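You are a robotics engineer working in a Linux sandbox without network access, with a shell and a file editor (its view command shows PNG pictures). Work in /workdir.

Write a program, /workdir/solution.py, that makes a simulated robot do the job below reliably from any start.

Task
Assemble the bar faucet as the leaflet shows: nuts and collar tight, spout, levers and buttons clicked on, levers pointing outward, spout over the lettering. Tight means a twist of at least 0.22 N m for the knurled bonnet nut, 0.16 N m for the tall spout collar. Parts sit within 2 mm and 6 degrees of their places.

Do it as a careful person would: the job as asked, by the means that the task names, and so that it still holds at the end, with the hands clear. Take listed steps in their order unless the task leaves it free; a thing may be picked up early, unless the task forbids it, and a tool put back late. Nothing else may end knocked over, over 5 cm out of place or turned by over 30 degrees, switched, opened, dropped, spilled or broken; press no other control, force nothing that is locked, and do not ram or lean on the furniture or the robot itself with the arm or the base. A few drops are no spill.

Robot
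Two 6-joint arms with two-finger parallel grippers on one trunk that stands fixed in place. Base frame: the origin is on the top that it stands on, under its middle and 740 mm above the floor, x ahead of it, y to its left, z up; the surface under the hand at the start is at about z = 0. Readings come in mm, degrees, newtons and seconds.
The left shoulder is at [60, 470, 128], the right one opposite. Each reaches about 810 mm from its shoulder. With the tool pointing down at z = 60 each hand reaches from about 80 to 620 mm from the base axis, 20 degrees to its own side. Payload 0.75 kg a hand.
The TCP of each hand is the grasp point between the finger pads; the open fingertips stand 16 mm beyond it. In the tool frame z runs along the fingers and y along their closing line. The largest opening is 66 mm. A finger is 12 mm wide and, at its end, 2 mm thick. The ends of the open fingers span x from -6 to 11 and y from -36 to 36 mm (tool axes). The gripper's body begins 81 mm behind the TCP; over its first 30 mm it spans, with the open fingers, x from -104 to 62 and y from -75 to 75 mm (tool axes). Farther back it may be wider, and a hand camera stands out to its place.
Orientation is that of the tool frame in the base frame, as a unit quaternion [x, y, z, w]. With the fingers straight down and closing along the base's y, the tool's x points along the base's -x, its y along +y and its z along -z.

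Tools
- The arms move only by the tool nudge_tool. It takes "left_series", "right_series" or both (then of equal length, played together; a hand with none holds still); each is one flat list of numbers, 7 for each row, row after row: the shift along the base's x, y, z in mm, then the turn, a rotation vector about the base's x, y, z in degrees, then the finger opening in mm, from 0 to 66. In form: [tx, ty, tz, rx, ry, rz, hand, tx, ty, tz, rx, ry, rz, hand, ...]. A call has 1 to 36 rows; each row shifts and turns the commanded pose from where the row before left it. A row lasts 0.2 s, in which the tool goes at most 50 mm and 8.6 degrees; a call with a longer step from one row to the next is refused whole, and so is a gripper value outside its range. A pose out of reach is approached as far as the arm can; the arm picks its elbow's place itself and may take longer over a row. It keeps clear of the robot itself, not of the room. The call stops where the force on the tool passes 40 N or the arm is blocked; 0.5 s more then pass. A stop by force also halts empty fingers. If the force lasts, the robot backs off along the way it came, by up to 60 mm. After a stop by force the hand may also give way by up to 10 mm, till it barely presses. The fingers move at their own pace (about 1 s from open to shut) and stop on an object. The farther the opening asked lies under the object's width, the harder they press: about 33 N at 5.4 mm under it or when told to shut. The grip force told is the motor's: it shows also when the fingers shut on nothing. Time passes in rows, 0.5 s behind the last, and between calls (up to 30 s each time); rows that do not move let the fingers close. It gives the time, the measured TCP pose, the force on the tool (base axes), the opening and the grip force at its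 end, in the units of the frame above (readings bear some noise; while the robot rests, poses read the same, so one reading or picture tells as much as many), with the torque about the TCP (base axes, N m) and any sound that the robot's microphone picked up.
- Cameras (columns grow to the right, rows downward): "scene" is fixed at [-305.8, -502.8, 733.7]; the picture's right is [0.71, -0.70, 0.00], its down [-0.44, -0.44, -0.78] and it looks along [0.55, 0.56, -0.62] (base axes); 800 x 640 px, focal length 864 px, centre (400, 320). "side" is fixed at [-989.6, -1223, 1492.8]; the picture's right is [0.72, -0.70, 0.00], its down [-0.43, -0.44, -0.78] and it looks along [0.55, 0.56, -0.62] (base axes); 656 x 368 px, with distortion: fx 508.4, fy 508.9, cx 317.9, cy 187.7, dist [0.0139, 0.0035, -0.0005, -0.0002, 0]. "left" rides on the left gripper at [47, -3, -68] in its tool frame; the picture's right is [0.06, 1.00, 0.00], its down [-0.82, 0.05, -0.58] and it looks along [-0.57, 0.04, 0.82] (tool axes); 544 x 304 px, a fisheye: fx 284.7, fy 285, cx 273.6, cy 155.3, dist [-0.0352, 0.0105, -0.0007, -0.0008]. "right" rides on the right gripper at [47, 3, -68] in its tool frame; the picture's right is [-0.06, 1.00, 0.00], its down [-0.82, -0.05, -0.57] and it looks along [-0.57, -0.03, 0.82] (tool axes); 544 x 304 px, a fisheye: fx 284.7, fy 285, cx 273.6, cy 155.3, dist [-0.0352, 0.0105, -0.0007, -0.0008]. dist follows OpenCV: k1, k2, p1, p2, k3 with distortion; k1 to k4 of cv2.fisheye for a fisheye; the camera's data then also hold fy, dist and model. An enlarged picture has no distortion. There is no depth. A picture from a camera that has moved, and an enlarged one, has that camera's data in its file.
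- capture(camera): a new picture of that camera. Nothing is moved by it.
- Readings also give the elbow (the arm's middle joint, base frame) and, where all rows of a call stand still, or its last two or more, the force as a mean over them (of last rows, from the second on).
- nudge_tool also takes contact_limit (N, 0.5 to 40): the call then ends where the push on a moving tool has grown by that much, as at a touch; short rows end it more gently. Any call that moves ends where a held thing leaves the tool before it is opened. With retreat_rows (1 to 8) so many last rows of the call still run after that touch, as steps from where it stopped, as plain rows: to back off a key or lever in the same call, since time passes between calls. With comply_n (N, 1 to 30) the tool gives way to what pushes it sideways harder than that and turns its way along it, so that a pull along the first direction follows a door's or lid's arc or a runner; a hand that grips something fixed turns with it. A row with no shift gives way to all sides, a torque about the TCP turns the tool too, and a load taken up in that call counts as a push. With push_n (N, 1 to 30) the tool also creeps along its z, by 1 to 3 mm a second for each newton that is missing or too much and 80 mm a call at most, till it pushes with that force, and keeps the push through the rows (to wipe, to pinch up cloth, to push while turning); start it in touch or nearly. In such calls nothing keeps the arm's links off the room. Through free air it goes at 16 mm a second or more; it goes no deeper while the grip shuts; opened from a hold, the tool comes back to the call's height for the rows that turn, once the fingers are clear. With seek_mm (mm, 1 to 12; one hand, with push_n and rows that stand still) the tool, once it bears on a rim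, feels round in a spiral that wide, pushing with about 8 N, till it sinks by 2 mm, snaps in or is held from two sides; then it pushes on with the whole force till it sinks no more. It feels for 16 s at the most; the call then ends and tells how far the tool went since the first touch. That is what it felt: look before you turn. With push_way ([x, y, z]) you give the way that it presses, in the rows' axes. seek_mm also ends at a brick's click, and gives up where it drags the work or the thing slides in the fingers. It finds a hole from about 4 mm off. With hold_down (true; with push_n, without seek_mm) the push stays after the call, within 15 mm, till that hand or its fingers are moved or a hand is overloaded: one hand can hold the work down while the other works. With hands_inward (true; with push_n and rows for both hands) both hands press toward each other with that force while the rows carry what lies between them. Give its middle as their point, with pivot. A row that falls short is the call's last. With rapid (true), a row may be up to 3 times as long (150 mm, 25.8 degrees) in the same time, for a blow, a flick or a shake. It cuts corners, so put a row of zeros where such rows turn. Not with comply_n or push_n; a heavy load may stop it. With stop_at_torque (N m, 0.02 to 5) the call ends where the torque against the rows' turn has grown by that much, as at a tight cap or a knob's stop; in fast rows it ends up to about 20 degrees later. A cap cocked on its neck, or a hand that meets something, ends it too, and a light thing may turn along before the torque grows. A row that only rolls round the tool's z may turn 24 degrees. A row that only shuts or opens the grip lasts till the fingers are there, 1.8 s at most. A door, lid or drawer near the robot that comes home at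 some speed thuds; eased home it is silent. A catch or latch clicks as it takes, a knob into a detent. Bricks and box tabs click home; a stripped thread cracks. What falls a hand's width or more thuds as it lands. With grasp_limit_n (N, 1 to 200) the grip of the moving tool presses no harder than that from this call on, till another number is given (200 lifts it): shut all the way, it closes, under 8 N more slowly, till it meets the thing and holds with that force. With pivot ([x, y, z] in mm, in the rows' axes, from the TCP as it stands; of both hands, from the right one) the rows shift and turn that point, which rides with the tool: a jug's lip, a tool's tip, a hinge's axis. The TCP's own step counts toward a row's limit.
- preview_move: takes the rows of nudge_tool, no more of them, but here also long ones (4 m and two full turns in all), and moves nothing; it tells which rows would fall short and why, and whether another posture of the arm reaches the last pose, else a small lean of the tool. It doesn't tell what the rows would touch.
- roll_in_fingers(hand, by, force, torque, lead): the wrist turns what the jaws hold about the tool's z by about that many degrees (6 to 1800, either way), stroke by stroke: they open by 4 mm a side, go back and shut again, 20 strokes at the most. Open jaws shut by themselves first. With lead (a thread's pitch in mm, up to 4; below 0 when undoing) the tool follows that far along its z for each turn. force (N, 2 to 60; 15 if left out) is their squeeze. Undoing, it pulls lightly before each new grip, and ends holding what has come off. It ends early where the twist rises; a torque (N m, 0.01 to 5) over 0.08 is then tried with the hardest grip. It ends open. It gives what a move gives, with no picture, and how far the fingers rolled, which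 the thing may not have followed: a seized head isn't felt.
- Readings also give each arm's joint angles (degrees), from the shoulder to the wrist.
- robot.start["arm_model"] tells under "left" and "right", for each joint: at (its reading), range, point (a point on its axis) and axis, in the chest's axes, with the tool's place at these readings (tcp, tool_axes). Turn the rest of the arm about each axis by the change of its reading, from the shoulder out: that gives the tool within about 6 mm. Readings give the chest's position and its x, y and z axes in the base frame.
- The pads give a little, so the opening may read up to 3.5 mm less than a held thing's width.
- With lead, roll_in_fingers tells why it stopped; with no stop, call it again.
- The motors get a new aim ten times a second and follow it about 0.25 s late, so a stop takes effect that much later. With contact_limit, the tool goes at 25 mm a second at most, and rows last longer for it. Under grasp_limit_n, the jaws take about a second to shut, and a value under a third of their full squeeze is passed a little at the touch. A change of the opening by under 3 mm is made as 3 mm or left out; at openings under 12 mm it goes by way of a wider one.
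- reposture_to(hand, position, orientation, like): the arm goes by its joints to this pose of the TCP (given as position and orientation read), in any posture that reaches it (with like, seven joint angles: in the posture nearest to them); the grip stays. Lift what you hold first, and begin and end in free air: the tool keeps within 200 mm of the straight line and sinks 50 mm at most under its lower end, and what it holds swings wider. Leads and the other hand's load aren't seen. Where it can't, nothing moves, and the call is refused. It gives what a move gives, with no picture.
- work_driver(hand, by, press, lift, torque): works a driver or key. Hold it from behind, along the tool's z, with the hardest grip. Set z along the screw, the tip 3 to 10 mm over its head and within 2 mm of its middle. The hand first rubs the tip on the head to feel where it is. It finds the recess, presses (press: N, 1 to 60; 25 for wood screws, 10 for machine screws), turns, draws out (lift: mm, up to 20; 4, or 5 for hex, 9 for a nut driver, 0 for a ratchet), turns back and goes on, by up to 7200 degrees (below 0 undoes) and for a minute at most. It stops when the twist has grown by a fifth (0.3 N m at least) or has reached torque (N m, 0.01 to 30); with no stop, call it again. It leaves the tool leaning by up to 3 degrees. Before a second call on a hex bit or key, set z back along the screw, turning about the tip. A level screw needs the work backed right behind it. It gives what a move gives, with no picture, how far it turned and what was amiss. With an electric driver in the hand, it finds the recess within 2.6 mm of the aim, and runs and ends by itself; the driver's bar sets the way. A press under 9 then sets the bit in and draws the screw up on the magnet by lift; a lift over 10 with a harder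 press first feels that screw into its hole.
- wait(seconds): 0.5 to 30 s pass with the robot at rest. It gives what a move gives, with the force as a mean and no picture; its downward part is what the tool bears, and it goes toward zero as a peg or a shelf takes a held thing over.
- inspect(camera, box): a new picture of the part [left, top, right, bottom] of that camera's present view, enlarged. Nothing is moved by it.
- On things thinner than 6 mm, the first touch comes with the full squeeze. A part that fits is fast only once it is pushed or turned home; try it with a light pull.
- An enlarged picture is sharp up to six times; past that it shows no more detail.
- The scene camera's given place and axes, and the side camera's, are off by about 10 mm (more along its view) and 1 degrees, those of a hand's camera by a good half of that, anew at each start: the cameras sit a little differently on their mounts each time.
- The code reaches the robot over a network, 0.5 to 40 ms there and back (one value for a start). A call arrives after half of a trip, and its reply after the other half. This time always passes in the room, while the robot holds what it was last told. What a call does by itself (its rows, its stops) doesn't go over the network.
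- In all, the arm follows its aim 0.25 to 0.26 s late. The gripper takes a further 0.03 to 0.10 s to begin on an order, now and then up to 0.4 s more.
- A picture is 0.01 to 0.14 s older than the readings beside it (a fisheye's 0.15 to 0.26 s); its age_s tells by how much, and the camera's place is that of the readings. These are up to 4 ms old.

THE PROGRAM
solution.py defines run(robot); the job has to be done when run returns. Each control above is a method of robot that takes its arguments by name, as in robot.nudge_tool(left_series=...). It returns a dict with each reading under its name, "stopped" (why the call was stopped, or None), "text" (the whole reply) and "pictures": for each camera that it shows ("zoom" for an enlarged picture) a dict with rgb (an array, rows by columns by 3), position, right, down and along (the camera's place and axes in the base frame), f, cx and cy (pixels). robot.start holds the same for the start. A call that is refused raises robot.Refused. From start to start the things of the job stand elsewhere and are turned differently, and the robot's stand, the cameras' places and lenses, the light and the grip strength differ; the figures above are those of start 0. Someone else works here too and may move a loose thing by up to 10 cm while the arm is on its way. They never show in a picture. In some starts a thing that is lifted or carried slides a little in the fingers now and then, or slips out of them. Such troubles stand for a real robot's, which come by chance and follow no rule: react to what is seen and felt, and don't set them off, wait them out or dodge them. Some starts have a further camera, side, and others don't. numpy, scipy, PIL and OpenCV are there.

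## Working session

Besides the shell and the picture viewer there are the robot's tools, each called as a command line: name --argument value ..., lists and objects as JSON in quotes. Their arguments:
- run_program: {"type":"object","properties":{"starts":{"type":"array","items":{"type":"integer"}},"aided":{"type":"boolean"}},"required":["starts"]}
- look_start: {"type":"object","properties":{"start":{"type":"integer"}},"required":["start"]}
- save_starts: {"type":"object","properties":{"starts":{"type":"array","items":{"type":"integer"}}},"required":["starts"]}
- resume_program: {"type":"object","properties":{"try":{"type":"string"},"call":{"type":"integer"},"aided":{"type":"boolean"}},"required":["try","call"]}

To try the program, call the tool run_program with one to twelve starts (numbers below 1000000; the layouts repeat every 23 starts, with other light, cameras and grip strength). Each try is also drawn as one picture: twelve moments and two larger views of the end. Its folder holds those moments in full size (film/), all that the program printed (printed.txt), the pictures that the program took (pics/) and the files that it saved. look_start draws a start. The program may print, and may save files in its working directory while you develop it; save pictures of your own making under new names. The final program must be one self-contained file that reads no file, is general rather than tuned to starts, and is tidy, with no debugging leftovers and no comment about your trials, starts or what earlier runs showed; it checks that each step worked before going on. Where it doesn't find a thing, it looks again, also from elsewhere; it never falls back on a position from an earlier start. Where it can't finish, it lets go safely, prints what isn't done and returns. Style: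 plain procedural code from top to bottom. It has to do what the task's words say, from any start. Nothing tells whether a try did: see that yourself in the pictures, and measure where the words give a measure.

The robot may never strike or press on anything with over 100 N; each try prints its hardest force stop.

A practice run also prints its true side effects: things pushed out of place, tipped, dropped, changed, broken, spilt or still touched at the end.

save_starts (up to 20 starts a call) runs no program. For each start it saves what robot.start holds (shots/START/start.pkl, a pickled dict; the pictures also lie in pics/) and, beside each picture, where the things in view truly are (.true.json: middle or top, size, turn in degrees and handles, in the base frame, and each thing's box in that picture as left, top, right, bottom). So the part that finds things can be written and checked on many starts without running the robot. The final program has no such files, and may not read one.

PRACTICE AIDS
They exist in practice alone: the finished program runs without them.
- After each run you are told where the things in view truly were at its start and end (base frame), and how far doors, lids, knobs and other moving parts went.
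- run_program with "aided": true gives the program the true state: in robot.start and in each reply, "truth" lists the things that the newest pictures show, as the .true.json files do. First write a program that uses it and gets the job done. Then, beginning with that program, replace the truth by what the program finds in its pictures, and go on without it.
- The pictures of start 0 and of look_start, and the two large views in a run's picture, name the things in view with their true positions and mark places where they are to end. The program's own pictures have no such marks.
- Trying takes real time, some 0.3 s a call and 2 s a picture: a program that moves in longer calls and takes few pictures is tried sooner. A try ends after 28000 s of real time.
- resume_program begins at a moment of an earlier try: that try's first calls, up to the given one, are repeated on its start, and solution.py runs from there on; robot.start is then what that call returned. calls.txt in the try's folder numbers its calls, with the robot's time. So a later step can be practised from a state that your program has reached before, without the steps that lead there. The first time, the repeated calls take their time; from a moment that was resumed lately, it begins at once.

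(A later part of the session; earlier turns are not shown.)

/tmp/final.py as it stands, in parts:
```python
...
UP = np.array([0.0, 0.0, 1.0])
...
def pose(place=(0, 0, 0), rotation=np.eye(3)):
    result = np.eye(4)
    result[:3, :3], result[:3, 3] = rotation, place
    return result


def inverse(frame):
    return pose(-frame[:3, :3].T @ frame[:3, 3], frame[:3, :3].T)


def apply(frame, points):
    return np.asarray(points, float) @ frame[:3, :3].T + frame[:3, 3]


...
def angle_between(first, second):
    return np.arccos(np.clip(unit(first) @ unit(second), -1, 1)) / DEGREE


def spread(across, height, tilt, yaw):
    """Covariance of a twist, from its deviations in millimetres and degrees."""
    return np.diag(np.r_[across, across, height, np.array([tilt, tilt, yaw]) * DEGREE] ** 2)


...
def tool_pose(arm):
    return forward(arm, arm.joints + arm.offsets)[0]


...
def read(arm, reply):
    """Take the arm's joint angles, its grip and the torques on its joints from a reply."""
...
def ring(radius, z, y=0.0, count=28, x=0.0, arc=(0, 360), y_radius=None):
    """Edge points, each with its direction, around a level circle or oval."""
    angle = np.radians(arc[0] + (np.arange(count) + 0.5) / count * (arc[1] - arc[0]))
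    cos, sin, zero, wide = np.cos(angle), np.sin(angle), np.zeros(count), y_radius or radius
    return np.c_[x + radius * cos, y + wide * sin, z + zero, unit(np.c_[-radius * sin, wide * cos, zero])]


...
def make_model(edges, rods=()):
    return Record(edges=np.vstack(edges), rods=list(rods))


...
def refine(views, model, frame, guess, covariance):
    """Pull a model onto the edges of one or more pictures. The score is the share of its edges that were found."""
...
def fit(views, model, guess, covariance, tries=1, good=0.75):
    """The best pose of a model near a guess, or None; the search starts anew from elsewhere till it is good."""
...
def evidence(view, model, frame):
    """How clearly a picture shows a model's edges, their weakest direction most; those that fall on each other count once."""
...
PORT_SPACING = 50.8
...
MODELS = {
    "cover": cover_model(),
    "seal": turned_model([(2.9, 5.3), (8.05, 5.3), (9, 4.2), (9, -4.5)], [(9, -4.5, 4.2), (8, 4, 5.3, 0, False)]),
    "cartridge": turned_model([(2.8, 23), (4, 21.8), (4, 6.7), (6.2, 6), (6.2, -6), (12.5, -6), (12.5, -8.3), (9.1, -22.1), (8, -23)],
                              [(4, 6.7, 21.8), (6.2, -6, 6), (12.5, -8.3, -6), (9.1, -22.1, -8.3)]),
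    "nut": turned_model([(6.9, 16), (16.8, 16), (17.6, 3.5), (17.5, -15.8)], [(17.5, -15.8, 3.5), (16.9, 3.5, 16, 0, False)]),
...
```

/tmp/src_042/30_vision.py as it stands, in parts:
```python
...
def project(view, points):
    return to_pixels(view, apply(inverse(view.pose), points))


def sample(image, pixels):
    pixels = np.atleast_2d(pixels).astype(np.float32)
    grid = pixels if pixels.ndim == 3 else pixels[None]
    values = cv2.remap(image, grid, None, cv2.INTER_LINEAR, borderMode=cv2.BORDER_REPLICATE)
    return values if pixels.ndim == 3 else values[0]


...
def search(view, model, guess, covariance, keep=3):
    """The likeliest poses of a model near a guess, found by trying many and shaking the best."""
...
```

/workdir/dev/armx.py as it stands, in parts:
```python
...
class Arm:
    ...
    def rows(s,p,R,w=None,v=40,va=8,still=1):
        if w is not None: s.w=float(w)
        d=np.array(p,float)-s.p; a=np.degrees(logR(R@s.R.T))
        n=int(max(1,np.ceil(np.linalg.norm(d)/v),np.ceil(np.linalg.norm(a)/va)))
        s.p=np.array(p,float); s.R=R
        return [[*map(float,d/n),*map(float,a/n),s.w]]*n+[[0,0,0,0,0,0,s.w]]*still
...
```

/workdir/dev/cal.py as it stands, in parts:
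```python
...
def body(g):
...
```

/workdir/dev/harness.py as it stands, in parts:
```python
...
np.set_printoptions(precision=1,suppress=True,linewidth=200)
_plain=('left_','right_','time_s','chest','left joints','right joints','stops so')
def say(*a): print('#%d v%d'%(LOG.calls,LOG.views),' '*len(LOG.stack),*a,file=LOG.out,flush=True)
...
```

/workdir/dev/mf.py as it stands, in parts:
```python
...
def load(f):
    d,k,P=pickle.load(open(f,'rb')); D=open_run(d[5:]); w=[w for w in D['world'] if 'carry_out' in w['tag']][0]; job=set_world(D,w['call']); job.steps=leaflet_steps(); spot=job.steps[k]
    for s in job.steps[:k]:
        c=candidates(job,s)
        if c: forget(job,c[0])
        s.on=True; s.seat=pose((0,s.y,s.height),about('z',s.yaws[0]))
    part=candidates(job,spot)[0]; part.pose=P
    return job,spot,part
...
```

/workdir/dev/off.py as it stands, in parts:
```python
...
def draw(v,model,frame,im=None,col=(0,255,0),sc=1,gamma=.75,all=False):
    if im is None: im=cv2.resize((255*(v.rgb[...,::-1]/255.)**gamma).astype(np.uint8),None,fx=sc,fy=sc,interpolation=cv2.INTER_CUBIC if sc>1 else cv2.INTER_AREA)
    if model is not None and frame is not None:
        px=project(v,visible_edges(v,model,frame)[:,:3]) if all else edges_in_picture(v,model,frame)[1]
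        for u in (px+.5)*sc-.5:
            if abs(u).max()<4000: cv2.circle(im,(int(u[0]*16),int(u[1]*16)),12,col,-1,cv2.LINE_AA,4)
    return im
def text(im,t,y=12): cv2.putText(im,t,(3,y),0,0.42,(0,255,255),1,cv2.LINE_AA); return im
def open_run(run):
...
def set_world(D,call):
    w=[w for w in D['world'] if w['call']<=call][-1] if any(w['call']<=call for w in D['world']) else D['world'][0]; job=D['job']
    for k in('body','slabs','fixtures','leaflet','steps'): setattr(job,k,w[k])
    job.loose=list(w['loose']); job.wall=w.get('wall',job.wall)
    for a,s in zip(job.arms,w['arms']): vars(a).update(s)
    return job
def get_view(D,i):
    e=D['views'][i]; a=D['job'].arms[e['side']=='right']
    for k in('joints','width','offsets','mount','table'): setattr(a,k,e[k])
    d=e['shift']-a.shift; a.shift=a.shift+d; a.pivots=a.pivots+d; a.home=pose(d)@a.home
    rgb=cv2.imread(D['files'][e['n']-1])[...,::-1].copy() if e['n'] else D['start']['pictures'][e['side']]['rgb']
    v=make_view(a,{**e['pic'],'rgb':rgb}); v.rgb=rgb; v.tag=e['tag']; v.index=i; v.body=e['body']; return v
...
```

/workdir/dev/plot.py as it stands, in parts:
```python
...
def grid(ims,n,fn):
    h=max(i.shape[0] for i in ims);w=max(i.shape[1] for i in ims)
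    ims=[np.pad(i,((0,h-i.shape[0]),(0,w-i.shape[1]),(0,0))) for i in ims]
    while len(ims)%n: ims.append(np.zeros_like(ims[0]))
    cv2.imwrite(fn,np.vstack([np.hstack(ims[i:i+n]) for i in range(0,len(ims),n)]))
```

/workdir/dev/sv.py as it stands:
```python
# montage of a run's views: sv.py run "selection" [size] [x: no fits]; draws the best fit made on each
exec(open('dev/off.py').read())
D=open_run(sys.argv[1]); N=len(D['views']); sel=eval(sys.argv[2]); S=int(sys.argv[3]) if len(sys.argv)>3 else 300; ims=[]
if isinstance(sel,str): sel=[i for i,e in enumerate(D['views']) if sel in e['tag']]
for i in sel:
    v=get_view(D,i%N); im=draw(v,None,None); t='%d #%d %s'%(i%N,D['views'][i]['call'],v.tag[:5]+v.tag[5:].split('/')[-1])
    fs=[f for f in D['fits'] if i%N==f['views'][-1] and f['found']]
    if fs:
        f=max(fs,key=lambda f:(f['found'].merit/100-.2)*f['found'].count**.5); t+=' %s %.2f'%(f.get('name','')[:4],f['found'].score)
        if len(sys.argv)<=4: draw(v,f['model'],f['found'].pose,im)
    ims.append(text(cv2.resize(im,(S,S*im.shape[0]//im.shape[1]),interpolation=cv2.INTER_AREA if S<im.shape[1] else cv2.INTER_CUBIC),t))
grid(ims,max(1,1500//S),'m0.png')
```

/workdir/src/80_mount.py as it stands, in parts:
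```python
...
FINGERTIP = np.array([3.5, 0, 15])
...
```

```bash
cd /workdir && grep -l "had to be pushed" runs/*/log.txt; grep -E "check_seal None" runs/*/log.txt | sed -e 's/  */ /g' | cut -c1-100; sed -n 1,306p src/30_vision.py | sed -n 50,306p
```

```text
runs/029_start5/log.txt
runs/040_start42/log.txt
runs/029_start5/log.txt:#268 v143 -> check_seal None cpu 0.0
runs/030_start0/log.txt:#242 v142 -> check_seal None cpu 0.0
runs/030_start0/log.txt:#346 v178 -> check_seal None cpu 0.0
runs/030_start0/log.txt:#375 v188 -> check_seal None cpu 0.0
runs/030_start5/log.txt:#250 v148 -> check_seal None cpu 0.0
runs/030_start5/log.txt:#281 v160 -> check_seal None cpu 0.0
runs/030_start5/log.txt:#337 v179 -> check_seal None cpu 0.0
runs/030_start7/log.txt:#229 v137 -> check_seal None cpu 0.0
runs/030_start7/log.txt:#259 v148 -> check_seal None cpu 0.0
runs/030_start7/log.txt:#289 v158 -> check_seal None cpu 0.0
runs/032_start1/log.txt:#234 v137 -> check_seal None cpu 0.0
runs/032_start1/log.txt:#264 v150 -> check_seal None cpu 0.0
runs/032_start1/log.txt:#320 v168 -> check_seal None cpu 0.0
runs/032_start2/log.txt:#237 v137 -> check_seal None cpu 0.0
runs/032_start2/log.txt:#264 v147 -> check_seal None cpu 0.0
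runs/032_start2/log.txt:#335 v172 -> check_seal None cpu 0.0
runs/032_start3/log.txt:#264 v159 -> check_seal None cpu 0.0
runs/032_start3/log.txt:#299 v172 -> check_seal None cpu 0.0
runs/032_start3/log.txt:#354 v190 -> check_seal None cpu 0.0
runs/032_start4/log.txt:#241 v142 -> check_seal None cpu 0.0
def sample(image, pixels):
    pixels = np.atleast_2d(pixels).astype(np.float32)
    grid = pixels if pixels.ndim == 3 else pixels[None]
    values = cv2.remap(image, grid, None, cv2.INTER_LINEAR, borderMode=cv2.BORDER_REPLICATE)
    return values if pixels.ndim == 3 else values[0]


def in_sight(view, pixels):
    inside = (pixels > 3).all(-1) & (pixels < view.size - 4).all(-1)
    return inside & (sample(view.mask, pixels) == 0) if inside.any() else inside


def finger_mask(view, width):
    """Which pixels the fingers cover."""
    mask = np.zeros(view.size[::-1], np.uint8)
    sections = np.vstack([np.linspace(first, second, 4) for first, second in zip(FINGER, FINGER[1:])])
    for side in (-1, 1):
        rims = [[(x, side * (width / 2 + y), z) for x in np.linspace(low, high, 4) for y in (inner, outer)]
                for z, low, high, inner, outer in sections]
        for first, second in zip(rims, rims[1:]):
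            fill_hull(mask, project(view, apply(view.tool, first + second)))
    return cv2.dilate(mask, np.ones((int(view.focal[0] / 55) | 1,) * 2, np.uint8))


def fill_hull(mask, pixels):
    return cv2.fillConvexPoly(mask, cv2.convexHull(np.clip(pixels, -2e4, 2e4).astype(np.int32)), 255)


def top_view(view, height):
    """The picture laid out on the cells of a level plane, and which of them it shows."""
    pixels = project(view, np.insert(CELLS, 2, height, 2))
    return sample(view.image, pixels), in_sight(view, pixels)


def best_rectangle(feature, half, margin, yaws):
    """The level pose of the rectangle whose cells stand out most against a margin around them."""
    steps = np.arange(-(np.hypot(*half) + margin) // CELL, (np.hypot(*half) + margin) // CELL + 2) * CELL
    offsets = np.stack(np.meshgrid(steps, steps, indexing="ij"), -1)
    best = (-np.inf, None)
    for yaw in yaws:
        beyond = (abs(offsets @ about("z", yaw)[:2, :2]) - half).max(2)
        inside, around = (beyond < 0) & (beyond > -2 * margin), (beyond >= 0) & (beyond < margin)
        response = cv2.filter2D(np.float32(feature), -1, np.float32(inside / inside.sum() - around / around.sum()))
        if response.max() > best[0]:
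            best = response.max(), pose((*CELLS.reshape(-1, 2)[response.argmax()], 0), about("z", yaw))
    return best[1]


# ---------------------------------------------------------------- fitting edge models to pictures

def ring(radius, z, y=0.0, count=28, x=0.0, arc=(0, 360), y_radius=None):
    """Edge points, each with its direction, around a level circle or oval."""
    angle = np.radians(arc[0] + (np.arange(count) + 0.5) / count * (arc[1] - arc[0]))
    cos, sin, zero, wide = np.cos(angle), np.sin(angle), np.zeros(count), y_radius or radius
    return np.c_[x + radius * cos, y + wide * sin, z + zero, unit(np.c_[-radius * sin, wide * cos, zero])]


def line(start, end, count):
    start, end = np.asarray(start, float), np.asarray(end, float)
    shares = (np.arange(count)[:, None] + 0.5) / count
    return np.c_[start + shares * (end - start), np.tile(unit(end - start), (count, 1))]


def rod(start, end, radius, outlined=True):
    """A solid cylinder: it hides edges, and its outline is an edge itself."""
    start, end = np.asarray(start, float), np.asarray(end, float)
    return Record(start=start, end=end, radius=radius, outlined=outlined)


def post(radius, low, high, y=0.0, outlined=True):
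    return rod((0, y, low), (0, y, high), radius, outlined)


def make_model(edges, rods=()):
    return Record(edges=np.vstack(edges), rods=list(rods))


def placed(model, frame):
    edges = np.c_[apply(frame, model.edges[:, :3]), model.edges[:, 3:] @ frame[:3, :3].T]
    return make_model([edges], [rod(apply(frame, r.start), apply(frame, r.end), r.radius, r.outlined) for r in model.rods])


def surface(model, frame):
    """Points all over a model's edges and rods."""
    points = [model.edges[:, :3]]
    for solid in model.rods:
        span = solid.end - solid.start
        rim = ring(solid.radius, 0, count=int(6 + solid.radius))[:, :2] @ np.linalg.svd(span[None])[2][1:]
        points += [centre + rim for centre in np.linspace(solid.start, solid.end, int(np.linalg.norm(span) / 6) + 2)]
    return apply(frame, np.vstack(points))


def hidden(points, eye, rods):
    result = np.zeros(len(points), bool)
    for solid in rods:
        length = np.linalg.norm(solid.end - solid.start)
        axis, offset, sight = (solid.end - solid.start) / length, points - solid.start, eye - points
        level, climb = offset @ axis, sight @ axis + 1e-6
        offset, sight = offset - level[:, None] * axis, sight - climb[:, None] * axis
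        first, second = (0.2 - level) / climb, (length - 0.2 - level) / climb
        enter, leave = np.maximum(np.minimum(first, second), 0), np.minimum(np.maximum(first, second), 1)
        nearest = np.clip(-(offset * sight).sum(1) / ((sight * sight).sum(1) + 1e-9), enter, leave)
        result |= (leave > enter) & (((offset + nearest[:, None] * sight) ** 2).sum(1) < (solid.radius - 0.15) ** 2)
    return result


def visible_edges(view, model, frame):
    """The model's edges and outlines that face the camera, in the base frame."""
    eye = apply(inverse(frame), view.pose[:3, 3])
    edges = [model.edges]
    for solid in model.rods:
        span, toward = solid.end - solid.start, eye - solid.start
        across = toward - unit(span) * (toward @ unit(span))
        distance = np.linalg.norm(across)
        count = int(np.linalg.norm(span) / 2.5 * distance / np.linalg.norm(toward))
        if solid.outlined and count and distance > 1.3 * solid.radius:
            cos = solid.radius / distance
            sideways = np.cross(unit(span), across) * np.sqrt(1 - cos * cos)
            for rim in (cos * (cos * across + sideways), cos * (cos * across - sideways)):
                edges.append(line(solid.start + rim, solid.end + rim, count))
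    edges = np.vstack(edges)
    return placed(make_model([edges[~hidden(edges[:, :3], eye, model.rods)]]), frame).edges


def edges_in_picture(view, model, frame):
    """Visible edge points, their pixels and normals, and how far a twist of the model moves them along these."""
    edges = visible_edges(view, model, frame)
    edges = edges[in_sight(view, project(view, edges[:, :3]))]
    points = edges[:, :3]
    pixels = project(view, points)
    slopes = np.stack([(project(view, points + 0.01 * axis) - pixels) * 100 for axis in np.eye(3)], 1)
    normals = unit(np.einsum("nji,nj->ni", slopes, edges[:, 3:])[:, ::-1] * [1, -1])
    slopes = np.einsum("nji,ni->nj", slopes, normals)
    return points, pixels, normals, np.c_[slopes, np.cross(points - frame[:3, 3], slopes)]


def edge_distances(view):
    """For eight directions, each pixel's distance from an edge of that direction."""
    if view.distances is None:
        slopes = [cv2.Sobel(view.image, -1, order, 1 - order, scale=500) for order in (1, 0)]
        strongest = (slopes[0] ** 2 + slopes[1] ** 2).argmax(2)[..., None]
        across, down = (np.take_along_axis(slope, strongest, 2)[..., 0] for slope in slopes)
        edges = (cv2.Canny(across.astype(np.int16), down.astype(np.int16), 60, 110, L2gradient=True) > 0) & (view.mask == 0)
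        direction = np.arctan2(down, across) * 8 / np.pi
        view.distances = np.stack([
            cv2.distanceTransform(np.uint8(~edges | (abs((direction - index + 4) % 8 - 4) >= 1)), cv2.DIST_L2, 3)
            for index in range(8)]).clip(0, 500)
    return view.distances


def closeness(view, pixels, normals, slack):
    """Mean nearness of edge points to picture edges of their direction, from 0 to 1."""
    direction = np.round(np.arctan2(normals[:, 1], normals[:, 0]) * 8 / np.pi).astype(int) % 8
    cells = np.clip(pixels + 0.5, 0, view.size - 1).astype(int)
    return (1 / (1 + (edge_distances(view)[direction, cells[..., 1], cells[..., 0]] / slack) ** 2)).mean(-1)


def scatter(covariance, count):
    return RANDOM.standard_normal((count, 6)) @ np.linalg.cholesky(covariance).T


def search(view, model, guess, covariance, keep=3):
    """The likeliest poses of a model near a guess, found by trying many and shaking the best."""
    points, _, normals, slopes = edges_in_picture(view, model, guess)
    if len(points) < 12:
        return []
    some = RANDOM.permutation(len(points))[:120]
    camera = inverse(view.pose)
    points, normals = np.float32(points[some] - guess[:3, 3]), normals[some]
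    prior, metric = np.linalg.inv(covariance), slopes.T @ slopes / len(slopes)

    def merit(twists, slack):
        rotations = np.float32(camera[:3, :3] @ Rotation.from_rotvec(twists[:, 3:]).as_matrix())
        moved = points @ rotations.transpose(0, 2, 1) + np.float32(apply(camera, guess[:3, 3] + twists[:, :3]))[:, None]
        return 100 * closeness(view, to_pixels(view, moved), normals, slack) - 0.5 * ((twists @ prior) * twists).sum(1)

    doubt = np.sqrt(np.trace(metric @ covariance))
    twists = np.vstack([np.zeros(6), scatter(1.5 * covariance, int(np.clip(30 * doubt ** 1.5, 200, 6000)))])
    slack = float(np.clip(doubt / 4, 1.5, 7))
    twists = twists[np.argsort(-merit(twists, slack))[:16]]
    for slack in np.geomspace(slack, 1.3, int(5 + slack)):
        trials = twists[:, None] + scatter(np.linalg.inv(3 * prior + 5 * metric / slack ** 2), 16 * 24).reshape(16, 24, 6)
        trials[:, 0] = twists
        merits = merit(trials.reshape(-1, 6), slack).reshape(16, 24)
        twists = trials[np.arange(16), merits.argmax(1)]
    best = []
    for twist in twists[np.argsort(-merits.max(1))]:
        if len(best) < keep and all((twist - other) @ metric @ (twist - other) > 4 for other in best):
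            best.append(twist)
    return [twisted(guess, twist) for twist in best]


def edge_peaks(view, pixels, normals, reach):
    """The three strongest picture edges along each normal: their offsets and weights."""
    steps = np.arange(-reach - 2, reach + 3)
    track = pixels[:, None] + steps[:, None] * normals[:, None]
    before, middle, after = (sample(view.image, track + shift * normals[:, None, ::-1] * [1, -1]) for shift in (-1.3, 0, 1.3))
    profile = (before + middle + after) / 3
    slope = np.linalg.norm(profile[:, 2:] - profile[:, :-2], axis=2) / 2
    crosswise = np.linalg.norm(after - before, axis=2)[:, 2:-2] / 2.6
    left, peak, right = slope[:, :-2], slope[:, 1:-1], slope[:, 2:]
    strength = np.maximum(peak - crosswise - 0.007, 0) * ((peak > left) & (peak >= right))
    offsets = steps[2:-2] + 0.5 * (left - right) / np.minimum(left - 2 * peak + right, -1e-6)
    order = np.argsort(-strength, 1)[:, :3]
    strength, offsets = np.take_along_axis(strength, order, 1), np.take_along_axis(offsets, order, 1)
    return np.where(strength > 0, offsets, 1e3), strength / (strength + 0.025)


def refine(views, model, frame, guess, covariance):
    """Pull a model onto the edges of one or more pictures. The score is the share of its edges that were found."""
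    prior = np.linalg.inv(covariance)
    for reach, slacks in ((7, (5, 3.5, 2.5, 1.8)), (3, (1.8, 1.5, 1.5))):
        found = []
        for view in views:
            _, pixels, normals, slopes = edges_in_picture(view, model, frame)
            if len(pixels):
                found.append((slopes, *edge_peaks(view, pixels, normals, reach)))
        if sum(len(item[0]) for item in found) < 12:
            return None
        slopes, offsets, weights = (np.vstack(item) for item in zip(*found))
        strayed, twist = twist_between(guess, frame), np.zeros(6)
        for slack in slacks:
            gaps = offsets - (slopes @ twist)[:, None]
            pulls = weights / (1 + (gaps / slack) ** 2) ** 2
            score = pulls.max(1).mean()
            pulls = pulls ** 2 / (pulls.sum(1, keepdims=True) + 1e-9) * 2 / slack ** 2
            information = (slopes.T * pulls.sum(1)) @ slopes
            twist += np.linalg.solve(information + prior, (pulls * gaps).sum(1) @ slopes - prior @ (twist + strayed))
        frame = twisted(frame, twist)
    strayed += twist
    return Record(pose=frame, score=score, count=len(slopes), information=information,
                  merit=100 * score - 0.5 * strayed @ prior @ strayed)


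def fit(views, model, guess, covariance, tries=1, good=0.75):
    """The best pose of a model near a guess, or None; the search starts anew from elsewhere till it is good."""
    best = None
    for twist in np.vstack([np.zeros(6), scatter(1.5 * covariance, tries - 1)]):
        frames = search(views[-1], model, twisted(guess, twist), covariance)
        fits = [refine(views, model, frame, guess, covariance) for frame in frames]
        best = max(filter(None, [best, *fits]), key=lambda found: found.merit, default=None)
        if best and best.score > good:
            break
    return best


def evidence(view, model, frame):
    """How clearly a picture shows a model's edges, their weakest direction most; those that fall on each other count once."""
    _, pixels, normals, slopes = edges_in_picture(view, model, frame)
    if len(pixels) < 12:
        return 0.0
    offsets, weights = edge_peaks(view, pixels, normals, 3)
    hits = (weights / (1 + (offsets / 1.5) ** 2) ** 2).max(1)
    near = 1.5 * np.linalg.norm(slopes[:, :3], axis=1).max()
    shares = 1 / np.exp(-((pixels[:, None] - pixels) ** 2).sum(2) / near ** 2).sum(1)
    shown = np.linalg.solve((normals.T * shares) @ normals + 0.1 * np.eye(2), (normals.T * shares * hits) @ normals)
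    return (np.sort(np.linalg.eigvals(shown).real) @ [0.7, 0.3] - 0.2) * shares.sum() ** 0.5
```

```bash
cd /workdir && cat > dev/z2.py <<'E'
exec(open('dev/off.py').read())
from multiprocessing import Pool
def one(d):
    D=open_run(d[5:]); out=[]
    for i,e in enumerate(D['views']):
        if not e['tag'].endswith('check_seal'): continue
        job=set_world(D,e['call']); v=get_view(D,i); body=e['body']; y=int(e['tag'].split(':')[0][4:])*PORT_SPACING
        hole=make_model([ring(3,5.3,count=20)])
        gs=[body@pose((0,y,h)) for h in np.arange(-21,7,3)]
        fs=[refine([v],hole,g,g,spread(0.4,1.5,0.5,0.1)) for g in gs]; m=[f.merit if f else 0 for f in fs]
        model=make_model([MODELS['seal'].edges],MODELS['seal'].rods)
        t=time.time(); f=fit([v],model,body@pose((0,y,-1)),spread(1.5,3,18,0.1),10,0.5)
        ev=evidence(v,model,f.pose) if f else 0; P=inverse(body)@f.pose if f else np.eye(4)
        eye=apply(inverse(body),v.pose[:3,3])-[0,y,0]
        out.append((d[5:],i,max(m[:2]),max(m[2:]),f.score if f else 0,ev,P[2,3],angle_between(P[:3,2],UP),angle_between(eye,UP),np.linalg.norm(eye),time.time()-t))
    return out
ds=[d for d in sorted(glob.glob('runs/0[34]*_start*')) if os.path.exists(d+'/log.pkl') and int(d[5:8])>=37]
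with Pool(os.cpu_count()) as p: R=sum(p.map(one,ds),[])
pickle.dump(R,open('/tmp/z2.pkl','wb'))
print(len(R)); fmt='%s v%d low %.0f high %.0f | score %.2f ev %.1f z %.1f tilt %.0f | eye %.0f %.0f  t %.1f'
print('lowest low'); [print(fmt%r) for r in sorted(R,key=lambda r:r[2])[:14]]
print('highest ev'); [print(fmt%r) for r in sorted(R,key=lambda r:-r[5])[:8]]
E
nproc; time python dev/z2.py
```

```text
2
193
lowest low
045_start309 v136 low 2 high 12 | score 0.48 ev 1.4 z -0.5 tilt 22 | eye 15 157  t 0.4
045_start300 v130 low 4 high 13 | score 0.50 ev 1.5 z -0.6 tilt 22 | eye 16 138  t 0.1
045_start309 v159 low 7 high 25 | score 0.68 ev 2.5 z 1.1 tilt 31 | eye 17 152  t 0.1
045_start310 v132 low 8 high 11 | score 0.52 ev 1.5 z 0.2 tilt 19 | eye 19 143  t 0.1
040_start42 v159 low 10 high 39 | score 0.66 ev 2.6 z 0.4 tilt 27 | eye 13 150  t 0.1
045_start306 v152 low 11 high 8 | score 0.51 ev 1.8 z 0.7 tilt 55 | eye 14 148  t 0.1
040_start34 v162 low 13 high 11 | score 0.66 ev 2.6 z -0.1 tilt 19 | eye 8 154  t 0.1
044_start234 v163 low 13 high 13 | score 0.40 ev 1.1 z -0.6 tilt 23 | eye 8 155  t 0.4
045_start301 v163 low 13 high 22 | score 0.30 ev 0.4 z -3.6 tilt 23 | eye 27 140  t 0.4
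045_start307 v156 low 14 high 11 | score 0.52 ev 1.9 z -0.0 tilt 43 | eye 8 133  t 0.1
040_start68 v165 low 14 high 11 | score 0.33 ev 0.4 z 2.4 tilt 19 | eye 16 147  t 0.4
045_start305 v153 low 14 high 14 | score 0.32 ev 0.4 z 0.8 tilt 21 | eye 19 148  t 0.4
037_start29 v140 low 15 high 21 | score 0.27 ev 0.4 z -1.9 tilt 8 | eye 18 145  t 0.4
039_start21 v155 low 17 high 12 | score 0.32 ev 0.6 z -0.7 tilt 4 | eye 15 151  t 0.4
highest ev
040_start34 v162 low 13 high 11 | score 0.66 ev 2.6 z -0.1 tilt 19 | eye 8 154  t 0.1
040_start42 v159 low 10 high 39 | score 0.66 ev 2.6 z 0.4 tilt 27 | eye 13 150  t 0.1
045_start309 v159 low 7 high 25 | score 0.68 ev 2.5 z 1.1 tilt 31 | eye 17 152  t 0.1
045_start307 v156 low 14 high 11 | score 0.52 ev 1.9 z -0.0 tilt 43 | eye 8 133  t 0.1
045_start306 v152 low 11 high 8 | score 0.51 ev 1.8 z 0.7 tilt 55 | eye 14 148  t 0.1
045_start310 v132 low 8 high 11 | score 0.52 ev 1.5 z 0.2 tilt 19 | eye 19 143  t 0.1
045_start300 v130 low 4 high 13 | score 0.50 ev 1.5 z -0.6 tilt 22 | eye 16 138  t 0.1
045_start309 v136 low 2 high 12 | score 0.48 ev 1.4 z -0.5 tilt 22 | eye 15 157  t 0.4
real	0m43.670s
user	1m18.056s
sys	0m2.041s
```

```bash
cd /workdir && cat > dev/z3.py <<'E'
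exec(open('dev/off.py').read())
R=pickle.load(open('/tmp/z2.pkl','rb')); R.sort(key=lambda r:r[2]); ims=[]
print(np.percentile([r[2] for r in R],[10,15,20,25,50,75]))
for r in R[:30]:
    D=open_run(r[0]); v=get_view(D,r[1]); im=cv2.resize(draw(v,None,None,gamma=.55),(250,250),interpolation=cv2.INTER_AREA)
    ims.append(text(im,'%s v%d lo%.0f hi%.0f ev%.1f'%(r[0][:4]+r[0][9:],r[1],r[2],r[3],r[5])))
grid(ims,6,'m0.png')
E
python dev/z3.py
```

```text
[20.58 34.44 38.53 43.78 60.76 73.9 ]
```

View /workdir/m0.png

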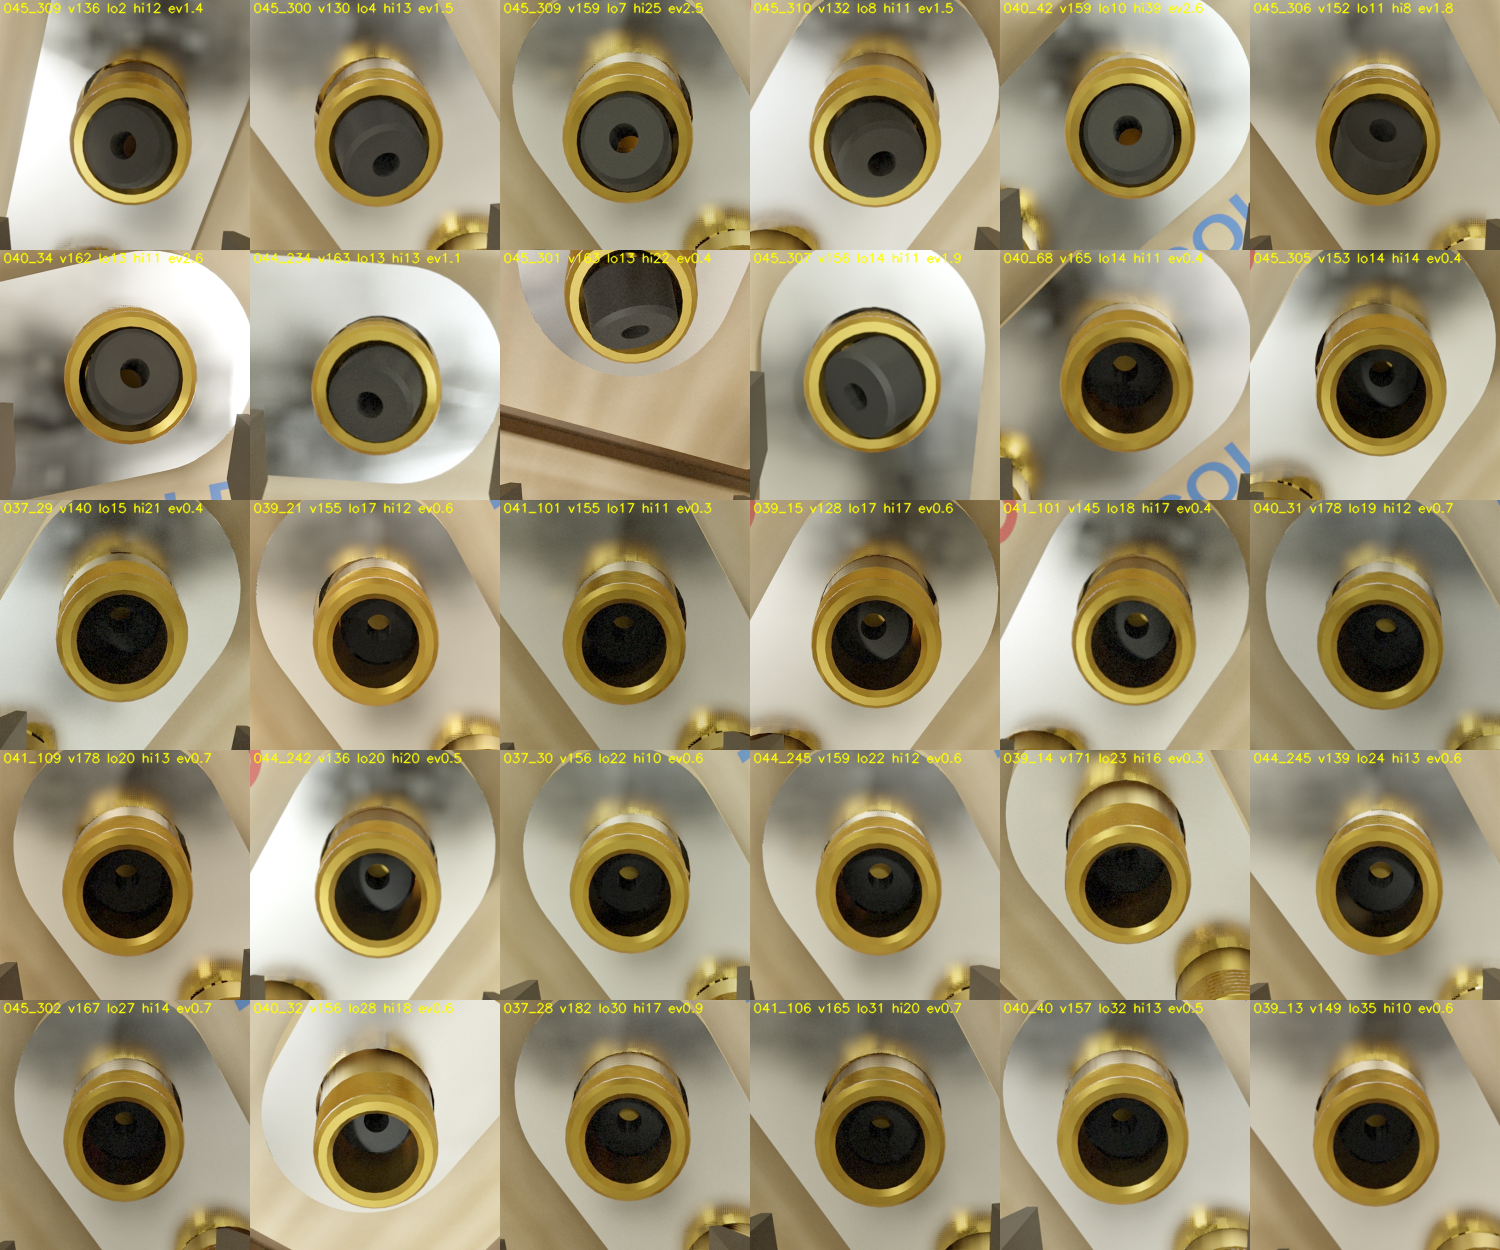

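```bash
cd /workdir && cat > dev/z4.py <<'E'
exec(open('dev/off.py').read())
R=pickle.load(open('/tmp/z2.pkl','rb')); R.sort(key=lambda r:r[2]); bad={(r[0],r[1]) for r in R[:10]}; rows=[]
for run in sorted({r[0] for r in R}):
    D=open_run(run); L=open(D['dir']+'/log.txt').read().split('\n')
    for r in [r for r in R if r[0]==run]:
        i=r[1]; e=D['views'][i]; job=set_world(D,e['call']); v=get_view(D,i); body=e['body']; y=int(e['tag'].split(':')[0][4:])*PORT_SPACING
        eye=apply(inverse(body),v.pose[:3,3])-[0,y,0]; away=np.degrees(np.arctan2(-eye[1],-eye[0]))
        wall=np.vstack([ring(rad,0,y,count=20,arc=(away-70,away+70)) for rad in (6,7,8)])[:,:3]
        c=sample(v.image,project(v,apply(body,wall))); col=np.median(c,0)
        rim=np.median(sample(v.image,project(v,apply(body,ring(12,0,y)[:,:3]))),0)
        prev=[l for l in L if l.startswith('#') and int(l[1:].split()[0])<=e['call']]
        s=[l for l in prev if re.search(r'-> +sink',l)][-1]; h=[l for l in prev if re.search(r'-> +sight_held',l)][-1]
        num=lambda l:[float(x) for x in re.findall(r'-?\d+\.\d*',l.split('[',1)[1])]
        sx=num(s); hx=num(h); inj=any('INJECT aim' in l for l in prev[-9:])
        rows.append(((run,i) in bad,run,i,y,col,rim,sx[:3],hx[:6],inj,r[2],r[5]))
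pickle.dump(rows,open('/tmp/z4.pkl','wb'))
f=lambda r:'%d %s v%d y%d col %s rim %s ratio %.2f lum %.2f sink %s held %s inj %d'%(r[0],r[1],r[2],r[3],r[4],r[5],r[4][2]/r[4][0],r[4][2]/r[5][0],np.array(r[6])-[0,r[3],0],np.array(r[7]),r[8])
for r in rows:
    if r[0]: print(f(r))
print()
for r in sorted((r for r in rows if not r[0]),key=lambda r:-r[4][2]/r[5][0])[:8]: print(f(r))
print()
for r in sorted((r for r in rows if not r[0]),key=lambda r:-r[6][2])[:12]: print(f(r))
E
python dev/z4.py; sed -n 10,22p src/30_vision.py
```

```text
1 040_start34 v162 y-50 col [4.06 4.   3.9 ] rim [5.2  4.96 4.  ] ratio 0.96 lum 0.75 sink [ 1.2 -0.7  3. ] held [ 2.3  0.  13.6  2.6  0.1 -9.6] inj 0
1 040_start42 v159 y-50 col [4.03 4.   3.89] rim [5.02 4.8  3.91] ratio 0.97 lum 0.78 sink [ 0.3 -0.5  0.1] held [  2.4   0.1  14.5  -0.1  -0.  -10. ] inj 0
1 044_start234 v163 y-50 col [4.   3.98 3.88] rim [5.14 4.93 3.97] ratio 0.97 lum 0.76 sink [ 0.3 -0.5  3.1] held [ 2.6 -0.1 13.9  2.5  0.3 -9.7] inj 0
1 045_start300 v130 y0 col [3.95 3.92 3.83] rim [5.   4.72 3.81] ratio 0.97 lum 0.77 sink [-0.5  0.8  3.4] held [  1.9  -0.   12.5  -0.    0.  -10. ] inj 0
1 045_start301 v163 y-50 col [4.13 4.08 3.98] rim [5.34 5.14 4.25] ratio 0.96 lum 0.74 sink [ 0.3 -0.6  3.8] held [ 4.3 -0.1 15.6 -2.5  0.  -9.7] inj 0
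1 045_start306 v152 y0 col [3.81 3.77 3.66] rim [4.92 4.65 3.74] ratio 0.96 lum 0.74 sink [ 0.7 -0.   4. ] held [  2.3   0.   11.7   0.1  -0.  -10. ] inj 0
1 045_start307 v156 y-50 col [3.9  3.89 3.8 ] rim [5.36 5.2  4.29] ratio 0.98 lum 0.71 sink [-0.4  0.2  2.6] held [ 2.1 -0.2 14.4  2.6 -0.  -9.7] inj 0
1 045_start309 v136 y0 col [3.92 3.9  3.79] rim [5.24 5.04 4.15] ratio 0.97 lum 0.72 sink [-0.6  0.   3.5] held [  1.2   0.   12.1   0.1  -0.1 -10. ] inj 0
1 045_start309 v159 y-50 col [4.06 4.05 3.92] rim [4.87 4.62 3.72] ratio 0.96 lum 0.80 sink [ 0.4 -1.   2. ] held [  2.8   0.1  15.    0.    0.  -10. ] inj 0
1 045_start310 v132 y50 col [4.07 4.04 3.92] rim [5.31 5.13 4.24] ratio 0.96 lum 0.74 sink [ 2.3 -0.2  0.9] held [  2.6   0.   16.9  -0.1  -0.  -10. ] inj 0

0 045_start303 v156 y0 col [3.75 3.72 3.65] rim [4.84 4.56 3.74] ratio 0.97 lum 0.75 sink [-0.5  0.4  1.6] held [ 1.2 -0.2 14.4  2.6  0.  -9.7] inj 0
0 038_start50 v150 y0 col [3.76 3.72 3.63] rim [5.03 4.78 3.87] ratio 0.97 lum 0.72 sink [-0.2 -0.5  1.5] held [ 2.1  0.1 15.   2.5  0.1 -9.7] inj 0
0 041_start101 v155 y0 col [3.54 3.49 3.43] rim [4.74 4.49 3.64] ratio 0.97 lum 0.72 sink [ 0.1 -0.3  2.2] held [  2.5   0.   15.    0.1   0.  -10. ] inj 0
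0 041_start106 v165 y0 col [3.56 3.5  3.44] rim [4.79 4.52 3.66] ratio 0.97 lum 0.72 sink [ 0.3 -1.1  3.6] held [  0.9   0.2  11.3   0.    0.  -10. ] inj 0
0 038_start25 v157 y0 col [3.54 3.5  3.45] rim [4.84 4.62 3.75] ratio 0.97 lum 0.71 sink [ 0.6 -1.2  3.2] held [  2.4   0.1  12.4  -0.1   0.2 -10. ] inj 0
0 040_start31 v178 y-50 col [3.49 3.46 3.43] rim [4.82 4.62 3.73] ratio 0.98 lum 0.71 sink [-0.1  1.1  3.1] held [  2.2  -0.3  12.2  -0.    0.  -10. ] inj 0
0 045_start302 v167 y-50 col [3.51 3.46 3.43] rim [4.84 4.57 3.71] ratio 0.98 lum 0.71 sink [ 1.  -0.2  3.4] held [  2.1  -0.1  12.6   0.    0.  -10. ] inj 0
0 041_start102 v180 y-50 col [3.61 3.52 3.44] rim [4.86 4.59 3.72] ratio 0.95 lum 0.71 sink [0.3 0.1 2.7] held [  3.1   0.   12.9   0.   -0.1 -10. ] inj 0

0 037_start30 v156 y-50 col [3.5  3.46 3.42] rim [5.01 4.81 3.83] ratio 0.98 lum 0.68 sink [-0.8  0.5  5.2] held [  1.4   0.   10.6  -0.    0.2 -10. ] inj 0
0 040_start48 v145 y0 col [3.47 3.45 3.42] rim [4.96 4.69 3.77] ratio 0.98 lum 0.69 sink [0.6 0.4 5.1] held [  2.9   0.   10.5   0.    0.  -10. ] inj 0
0 040_start33 v157 y-50 col [3.73 3.6  3.45] rim [5.44 5.27 4.39] ratio 0.92 lum 0.63 sink [0.3 0.  4.8] held [ 2.  -0.2 12.2 -2.3  0.1 -9.7] inj 0
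0 041_start110 v185 y-50 col [3.58 3.51 3.43] rim [5.29 5.11 4.23] ratio 0.96 lum 0.65 sink [0.3 0.  4.8] held [ 0.9  0.1 12.9 -2.5 -0.  -9.7] inj 0
0 037_start24 v138 y0 col [3.65 3.57 3.43] rim [4.98 4.76 3.86] ratio 0.94 lum 0.69 sink [ 0.3 -0.1  4.7] held [  1.3  -0.   10.9  -0.    0.  -10. ] inj 0
0 041_start107 v178 y-50 col [3.58 3.51 3.43] rim [5.28 5.09 4.14] ratio 0.96 lum 0.65 sink [0.5 0.3 4.6] held [ 1.7 -0.1 12.4 -2.5 -0.  -9.7] inj 0
0 039_start21 v155 y-50 col [3.71 3.58 3.44] rim [5.1  4.79 3.85] ratio 0.93 lum 0.68 sink [-0.4  0.6  4.4] held [  1.9  -0.   10.8   0.1   0.  -10. ] inj 0
0 044_start243 v146 y0 col [3.5  3.46 3.43] rim [5.2  4.93 3.94] ratio 0.98 lum 0.66 sink [-0.1 -0.5  4.4] held [  2.3   0.   11.3  -0.    0.1 -10. ] inj 0
0 039_start13 v149 y0 col [3.58 3.51 3.43] rim [4.92 4.63 3.76] ratio 0.96 lum 0.70 sink [-0.4  0.   4.1] held [  1.8  -0.1  11.1  -0.1   0.  -10. ] inj 0
0 037_start10 v137 y0 col [3.56 3.53 3.44] rim [5.19 5.   4.11] ratio 0.97 lum 0.66 sink [ 0.2 -0.1  4. ] held [  5.3  -0.2  11.3  -0.1  -0.2 -10. ] inj 0
0 037_start27 v139 y50 col [3.55 3.5  3.43] rim [5.15 4.93 4.02] ratio 0.97 lum 0.67 sink [ 0.1 -1.   3.6] held [  3.3  -0.   13.6  -0.1   0.  -10. ] inj 0
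0 037_start8 v156 y-50 col [3.74 3.61 3.47] rim [5.46 5.28 4.41] ratio 0.93 lum 0.64 sink [ 0.1 -0.4  3.6] held [ 2.3 -0.1 13.8  2.6 -0.1 -9.7] inj 0
def make_view(arm, picture):
    rgb = picture["rgb"]
    view = Record(arm=arm, size=np.array(rgb.shape[1::-1]), distances=None,
                  focal=np.array([picture["f"], picture.get("fy", picture["f"])]),
                  centre=np.array([picture["cx"], picture["cy"]]) - 0.5,
                  fisheye=picture["dist"] if picture.get("model") == "fisheye" else None,
                  image=np.log(cv2.GaussianBlur(rgb.astype(np.float32), (0, 0), 0.9) + 30),
                  joints=solve(arm, pose(arm.shift) @ camera_pose(picture) @ inverse(arm.given_mount), arm.joints))
    view.tool = forward(arm, view.joints + arm.offsets)[0]
    view.pose = view.tool @ arm.mount
    view.mask = finger_mask(view, arm.width)
    return view
```

```bash
cd /workdir && cat > dev/bt.py <<'E'
import glob,re,sys
for d in sorted(glob.glob('runs/%s_start*/log.txt'%sys.argv[1])):
    cur=None; out=[]
    for l in open(d):
        m=re.search(r'carry_out +<(\w+) (-?\d)>',l)
        if m:
            cur=m.group(1)==sys.argv[2] and m.group(2)
            if cur: out.append('|')
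            continue
        if not cur: continue
        m=re.search(r'-> +(check_part|sink) +(True|False|None)? *(\[ *(\S+) +(\S+) +([^\]\s]+) *\] tilt (\d+))?',l)
        if m: out.append(m.group(1)[0]+(m.group(2) or ' ')[0].strip()+(m.group(3) and '%.1f/%s'%(float(m.group(6)),m.group(7)) or ''))
        m=re.search(r'heard: (\w+)',l)
        if m: out.append(m.group(1).upper())
        if 'passed its limit' in l: out.append('STOP')
        m=re.search(r'-> +press_home (\w+) tip +\[ *(\S+) +(\S+) +([^\]\s]+) *\]',l)
        if m: out.append('p%s(%.1f,%.1f,%.1f)'%(m.group(1)[0],float(m.group(2)),float(m.group(3))-50.8*int(cur),float(m.group(4))))
        if re.search(r' take_again +<',l): out.append('TAKE')
        if 'TROUBLE' in l: out.append('!')
    if out: print(d[5:8]+d[14:-8],' '.join(out)[:200])
E
python dev/bt.py 045 button; python dev/bt.py 044 button;  python dev/bt.py 041 button | grep -E "pF|TAKE"; python dev/bt.py 040 button | grep -E "pF|TAKE"
```

```text
045300 | sF48.2/0 sT44.4/1 c43.9/0 SNAP pT(-0.6,1.4,51.7) c43.0/0 | sF47.9/0 sT46.5/1 c44.3/0 SNAP pT(-1.4,-0.1,49.8) c43.5/0
045302 | sT45.5/0 c44.1/0 SNAP pT(-0.3,0.6,51.0) c43.3/0 | sT46.5/0 c47.0/1 SNAP pT(-0.6,0.8,51.2) c44.0/0
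045303 | sT47.4/1 c44.2/0 SNAP pT(-1.0,0.6,50.3) c43.1/0 | sT46.1/1 c44.5/0 SNAP pT(-0.1,-1.6,51.5) c43.6/0
045304 | sT46.1/0 c44.2/0 SNAP pT(-0.9,0.6,49.9) c43.4/0 | sT46.5/0 c44.6/0 SNAP pT(0.3,0.9,49.9) c43.9/0
045305 | sF48.3/0 sT45.3/1 c44.6/0 SNAP pT(-0.4,1.1,50.1) c43.3/0 | sT45.8/1 c45.8/1 SNAP pT(-1.0,-0.7,49.8) c44.0/0
045306 | sF47.7/0 sT45.3/1 c44.2/0 SNAP pT(0.8,1.4,52.6) c43.5/0 | sT45.2/0 c44.6/0 SNAP pT(2.1,2.2,54.7) c44.1/0
045307 | sF48.7/1 sT45.2/1 c44.4/0 SNAP pT(-1.1,1.6,49.6) c42.7/0 | sT45.7/0 c44.9/0 SNAP pT(-0.2,-1.5,50.3) c43.8/0
045308 | sF47.9/0 sT44.5/1 c44.0/0 SNAP pT(-0.0,-0.9,52.5) c43.1/0 | sT47.0/1 c44.8/0 SNAP pT(1.0,1.1,52.4) c44.1/0
045309 | sT46.5/1 c45.9/27 pF(-5.0,-0.9,51.9) c43.5/0 STOP STOP pF(0.0,2.2,50.0) c43.1/0 STOP STOP STOP pF(0.1,1.1,50.3) c42.9/0 ! | c43.0/0 ! | c43.0/0 ! | c43.0/0 ! | c43.4/0 ! | c42.9/0 ! | c43.1/0 ! | c4
045317 | sT47.1/1 c44.0/0 SNAP pT(0.1,0.8,49.3) c43.4/0 | sT45.1/0 c44.5/0 SNAP pT(0.7,-0.3,50.3) c43.8/0
044234 | sT44.0/1 c43.5/0 SNAP pT(-1.6,0.7,50.9) c42.6/0 | sT45.1/1 c44.4/0 SNAP pT(-0.7,-1.3,49.8) c43.8/0
044242 | sT46.3/1 c43.7/0 SNAP pT(-0.5,0.2,50.1) c42.7/0 | sT46.2/1 c44.9/0 SNAP pT(-2.9,2.2,51.9) c44.1/0
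044243 | sT46.1/0 c44.2/0 SNAP pT(-0.4,0.3,50.7) c43.1/0 | sT46.3/1 c44.9/0 SNAP pT(0.1,-0.4,50.1) c44.1/0
044245 | ! | sT46.0/0 c43.7/0 SNAP pT(-0.9,1.3,50.2) c43.2/0 | sT45.5/0 c44.3/0 SNAP pT(-1.3,-0.3,50.8) c43.8/0
044248 | sT45.2/1 cN STOP cN cN ! | ! | ! | ! | ! | ! | ! | ! | ! | ! | ! | !
041101 | ! | sT43.4/0 c42.7/0 STOP STOP pF(0.2,1.4,50.6) c42.5/0 pF(0.0,1.6,53.2) c43.7/0 STOP STOP STOP pF(-0.5,-0.1,50.9) c43.5/0 STOP STOP pF(-0.3,1.0,50.5) c43.6/0 STOP pF(-0.5,-0.5,51.8) c43.9/0 STOP ST
```

```bash
cd /workdir && cat > dev/z5.py <<'E'
exec(open('dev/off.py').read())
rows=[]
for d in sorted(glob.glob('runs/04[0145]_start*')):
    if not os.path.exists(d+'/log.pkl'): continue
    D=open_run(d[5:]); cur=None
    for k,m in enumerate(D['move']):
        t=m['tag']
        if t.endswith('click_on/press_home') and D['move'][k-1]['tag'].endswith('stand_over'):
            job=set_world(D,m['call']); job.body=[v for v in D['views'] if v['call']<=m['call']][-1]['body']
            side='left' if 'left_series' in m['args'] else 'right'; arm=job.arms[side=='right']
            def tip(mm): read(arm,mm['reply']); return apply(inverse(job.body)@tool_pose(arm),FINGERTIP)
            n=0
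            while D['move'][k-1-n]['tag'].endswith('stand_over'): n+=1
            j=k
            while j<len(D['move']) and D['move'][j]['tag'].endswith('press_home'): j+=1
            seq=[tip(x) for x in D['move'][k-1:j]]; y=np.sign(seq[0][1])*PORT_SPACING
            rows.append((t[:4],n,seq[0][2],seq[1][2],min(s[2] for s in seq),j-k-1,max(np.hypot(s[0],s[1]-y) for s in seq),d[5:]))
for kind in('leve','butt'):
    A=np.array([r[1:7] for r in rows if r[0]==kind]); print(kind,len(A))
    for name,c in zip(('calls','z0','z10','zmin','pushes','lateral'),A.T): print('  ',name,np.percentile(c,[0,5,25,50,75,95,100]))
E
python dev/z5.py
```

```text
leve 76
   calls [ 4.  4.  5.  5.  6. 11. 12.]
   z0 [37.99 38.28 38.98 39.45 39.79 40.24 40.76]
   z10 [36.69 37.15 38.42 39.05 39.42 39.79 40.27]
   zmin [36.69 37.09 37.81 38.25 38.58 39.05 39.44]
   pushes [1. 1. 1. 2. 3. 3. 3.]
   lateral [0.41 0.63 0.95 1.29 1.79 2.78 4.42]
butt 138
   calls [ 4.  4.  4.  5.  5.  7. 11.]
   z0 [49.   49.42 50.01 50.95 51.39 52.07 54.8 ]
   z10 [48.73 49.   49.16 49.41 49.83 50.28 54.21]
   zmin [48.35 48.59 48.84 49.18 49.8  50.09 50.55]
   pushes [0.  0.  1.  4.5 6.  6.  6. ]
   lateral [0.41 0.67 0.96 1.31 1.74 2.48 4.87]
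```

```bash
cd /workdir && sed -i "s/'chest','left joints'/'chest','head pan','left joints'/" dev/harness.py && ./lg 045_start310 723 775 150 | grep -v -E "fit |sight_body|head pan" | head -24; python dev/sv.py 045_start310 "[268,272,274,275]" 500
```

```text
#723 v271 carry_out <lever 1>
#726 v273 -> identify at [350. -280.] (red lever [340.9 -271.3 23.5] tilt 89 yaw 25 m2.4) cpu 1.1
#729 v276 -> plan_for None
#729 v276 examine right (red lever [340.9 -271.3 23.5] tilt 89 yaw 25 m2.4)
#731 v277 -> identify at [340.9 -271.3] (red lever [341.4 -271.2 23.7] tilt 90 yaw 25 m2.0) cpu 1.4
#734 v280 -> examine (red lever [341.4 -271.2 23.7] tilt 90 yaw 25 m2.0) cpu 3.8
#734 v280 -> plan_for None
#734 v280 -> plan_for None
#734 v280 TROUBLE there is no room to grip the lever @ carry_out/fetch/lose
#734 v280 recover <lever 1>
#734 v280 free_hand left
#734 v280 free_hand right
#735 v280 regain_body right
#738 v282 carry_out <lever 1>
#755 v294 -> identify at [338. -278.] (red lever [341.3 -270.3 23.8] tilt 90 yaw 25 m1.8) cpu 1.0
#767 v304 -> plan_for None
#767 v304 examine right (red lever [341.3 -270.3 23.8] tilt 90 yaw 25 m1.8)
#769 v305 -> identify at [341.3 -270.3] (red lever [341.5 -271.6 23.5] tilt 90 yaw 24 m1.8) cpu 1.3
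#772 v308 -> examine (red lever [341.5 -271.6 23.5] tilt 90 yaw 24 m1.8) cpu 3.4
#772 v308 -> plan_for None
#772 v308 -> plan_for None
#772 v308 TROUBLE there is no room to grip the lever @ carry_out/fetch/lose
#772 v308 recover <lever 1>
#772 v308 free_hand left
```

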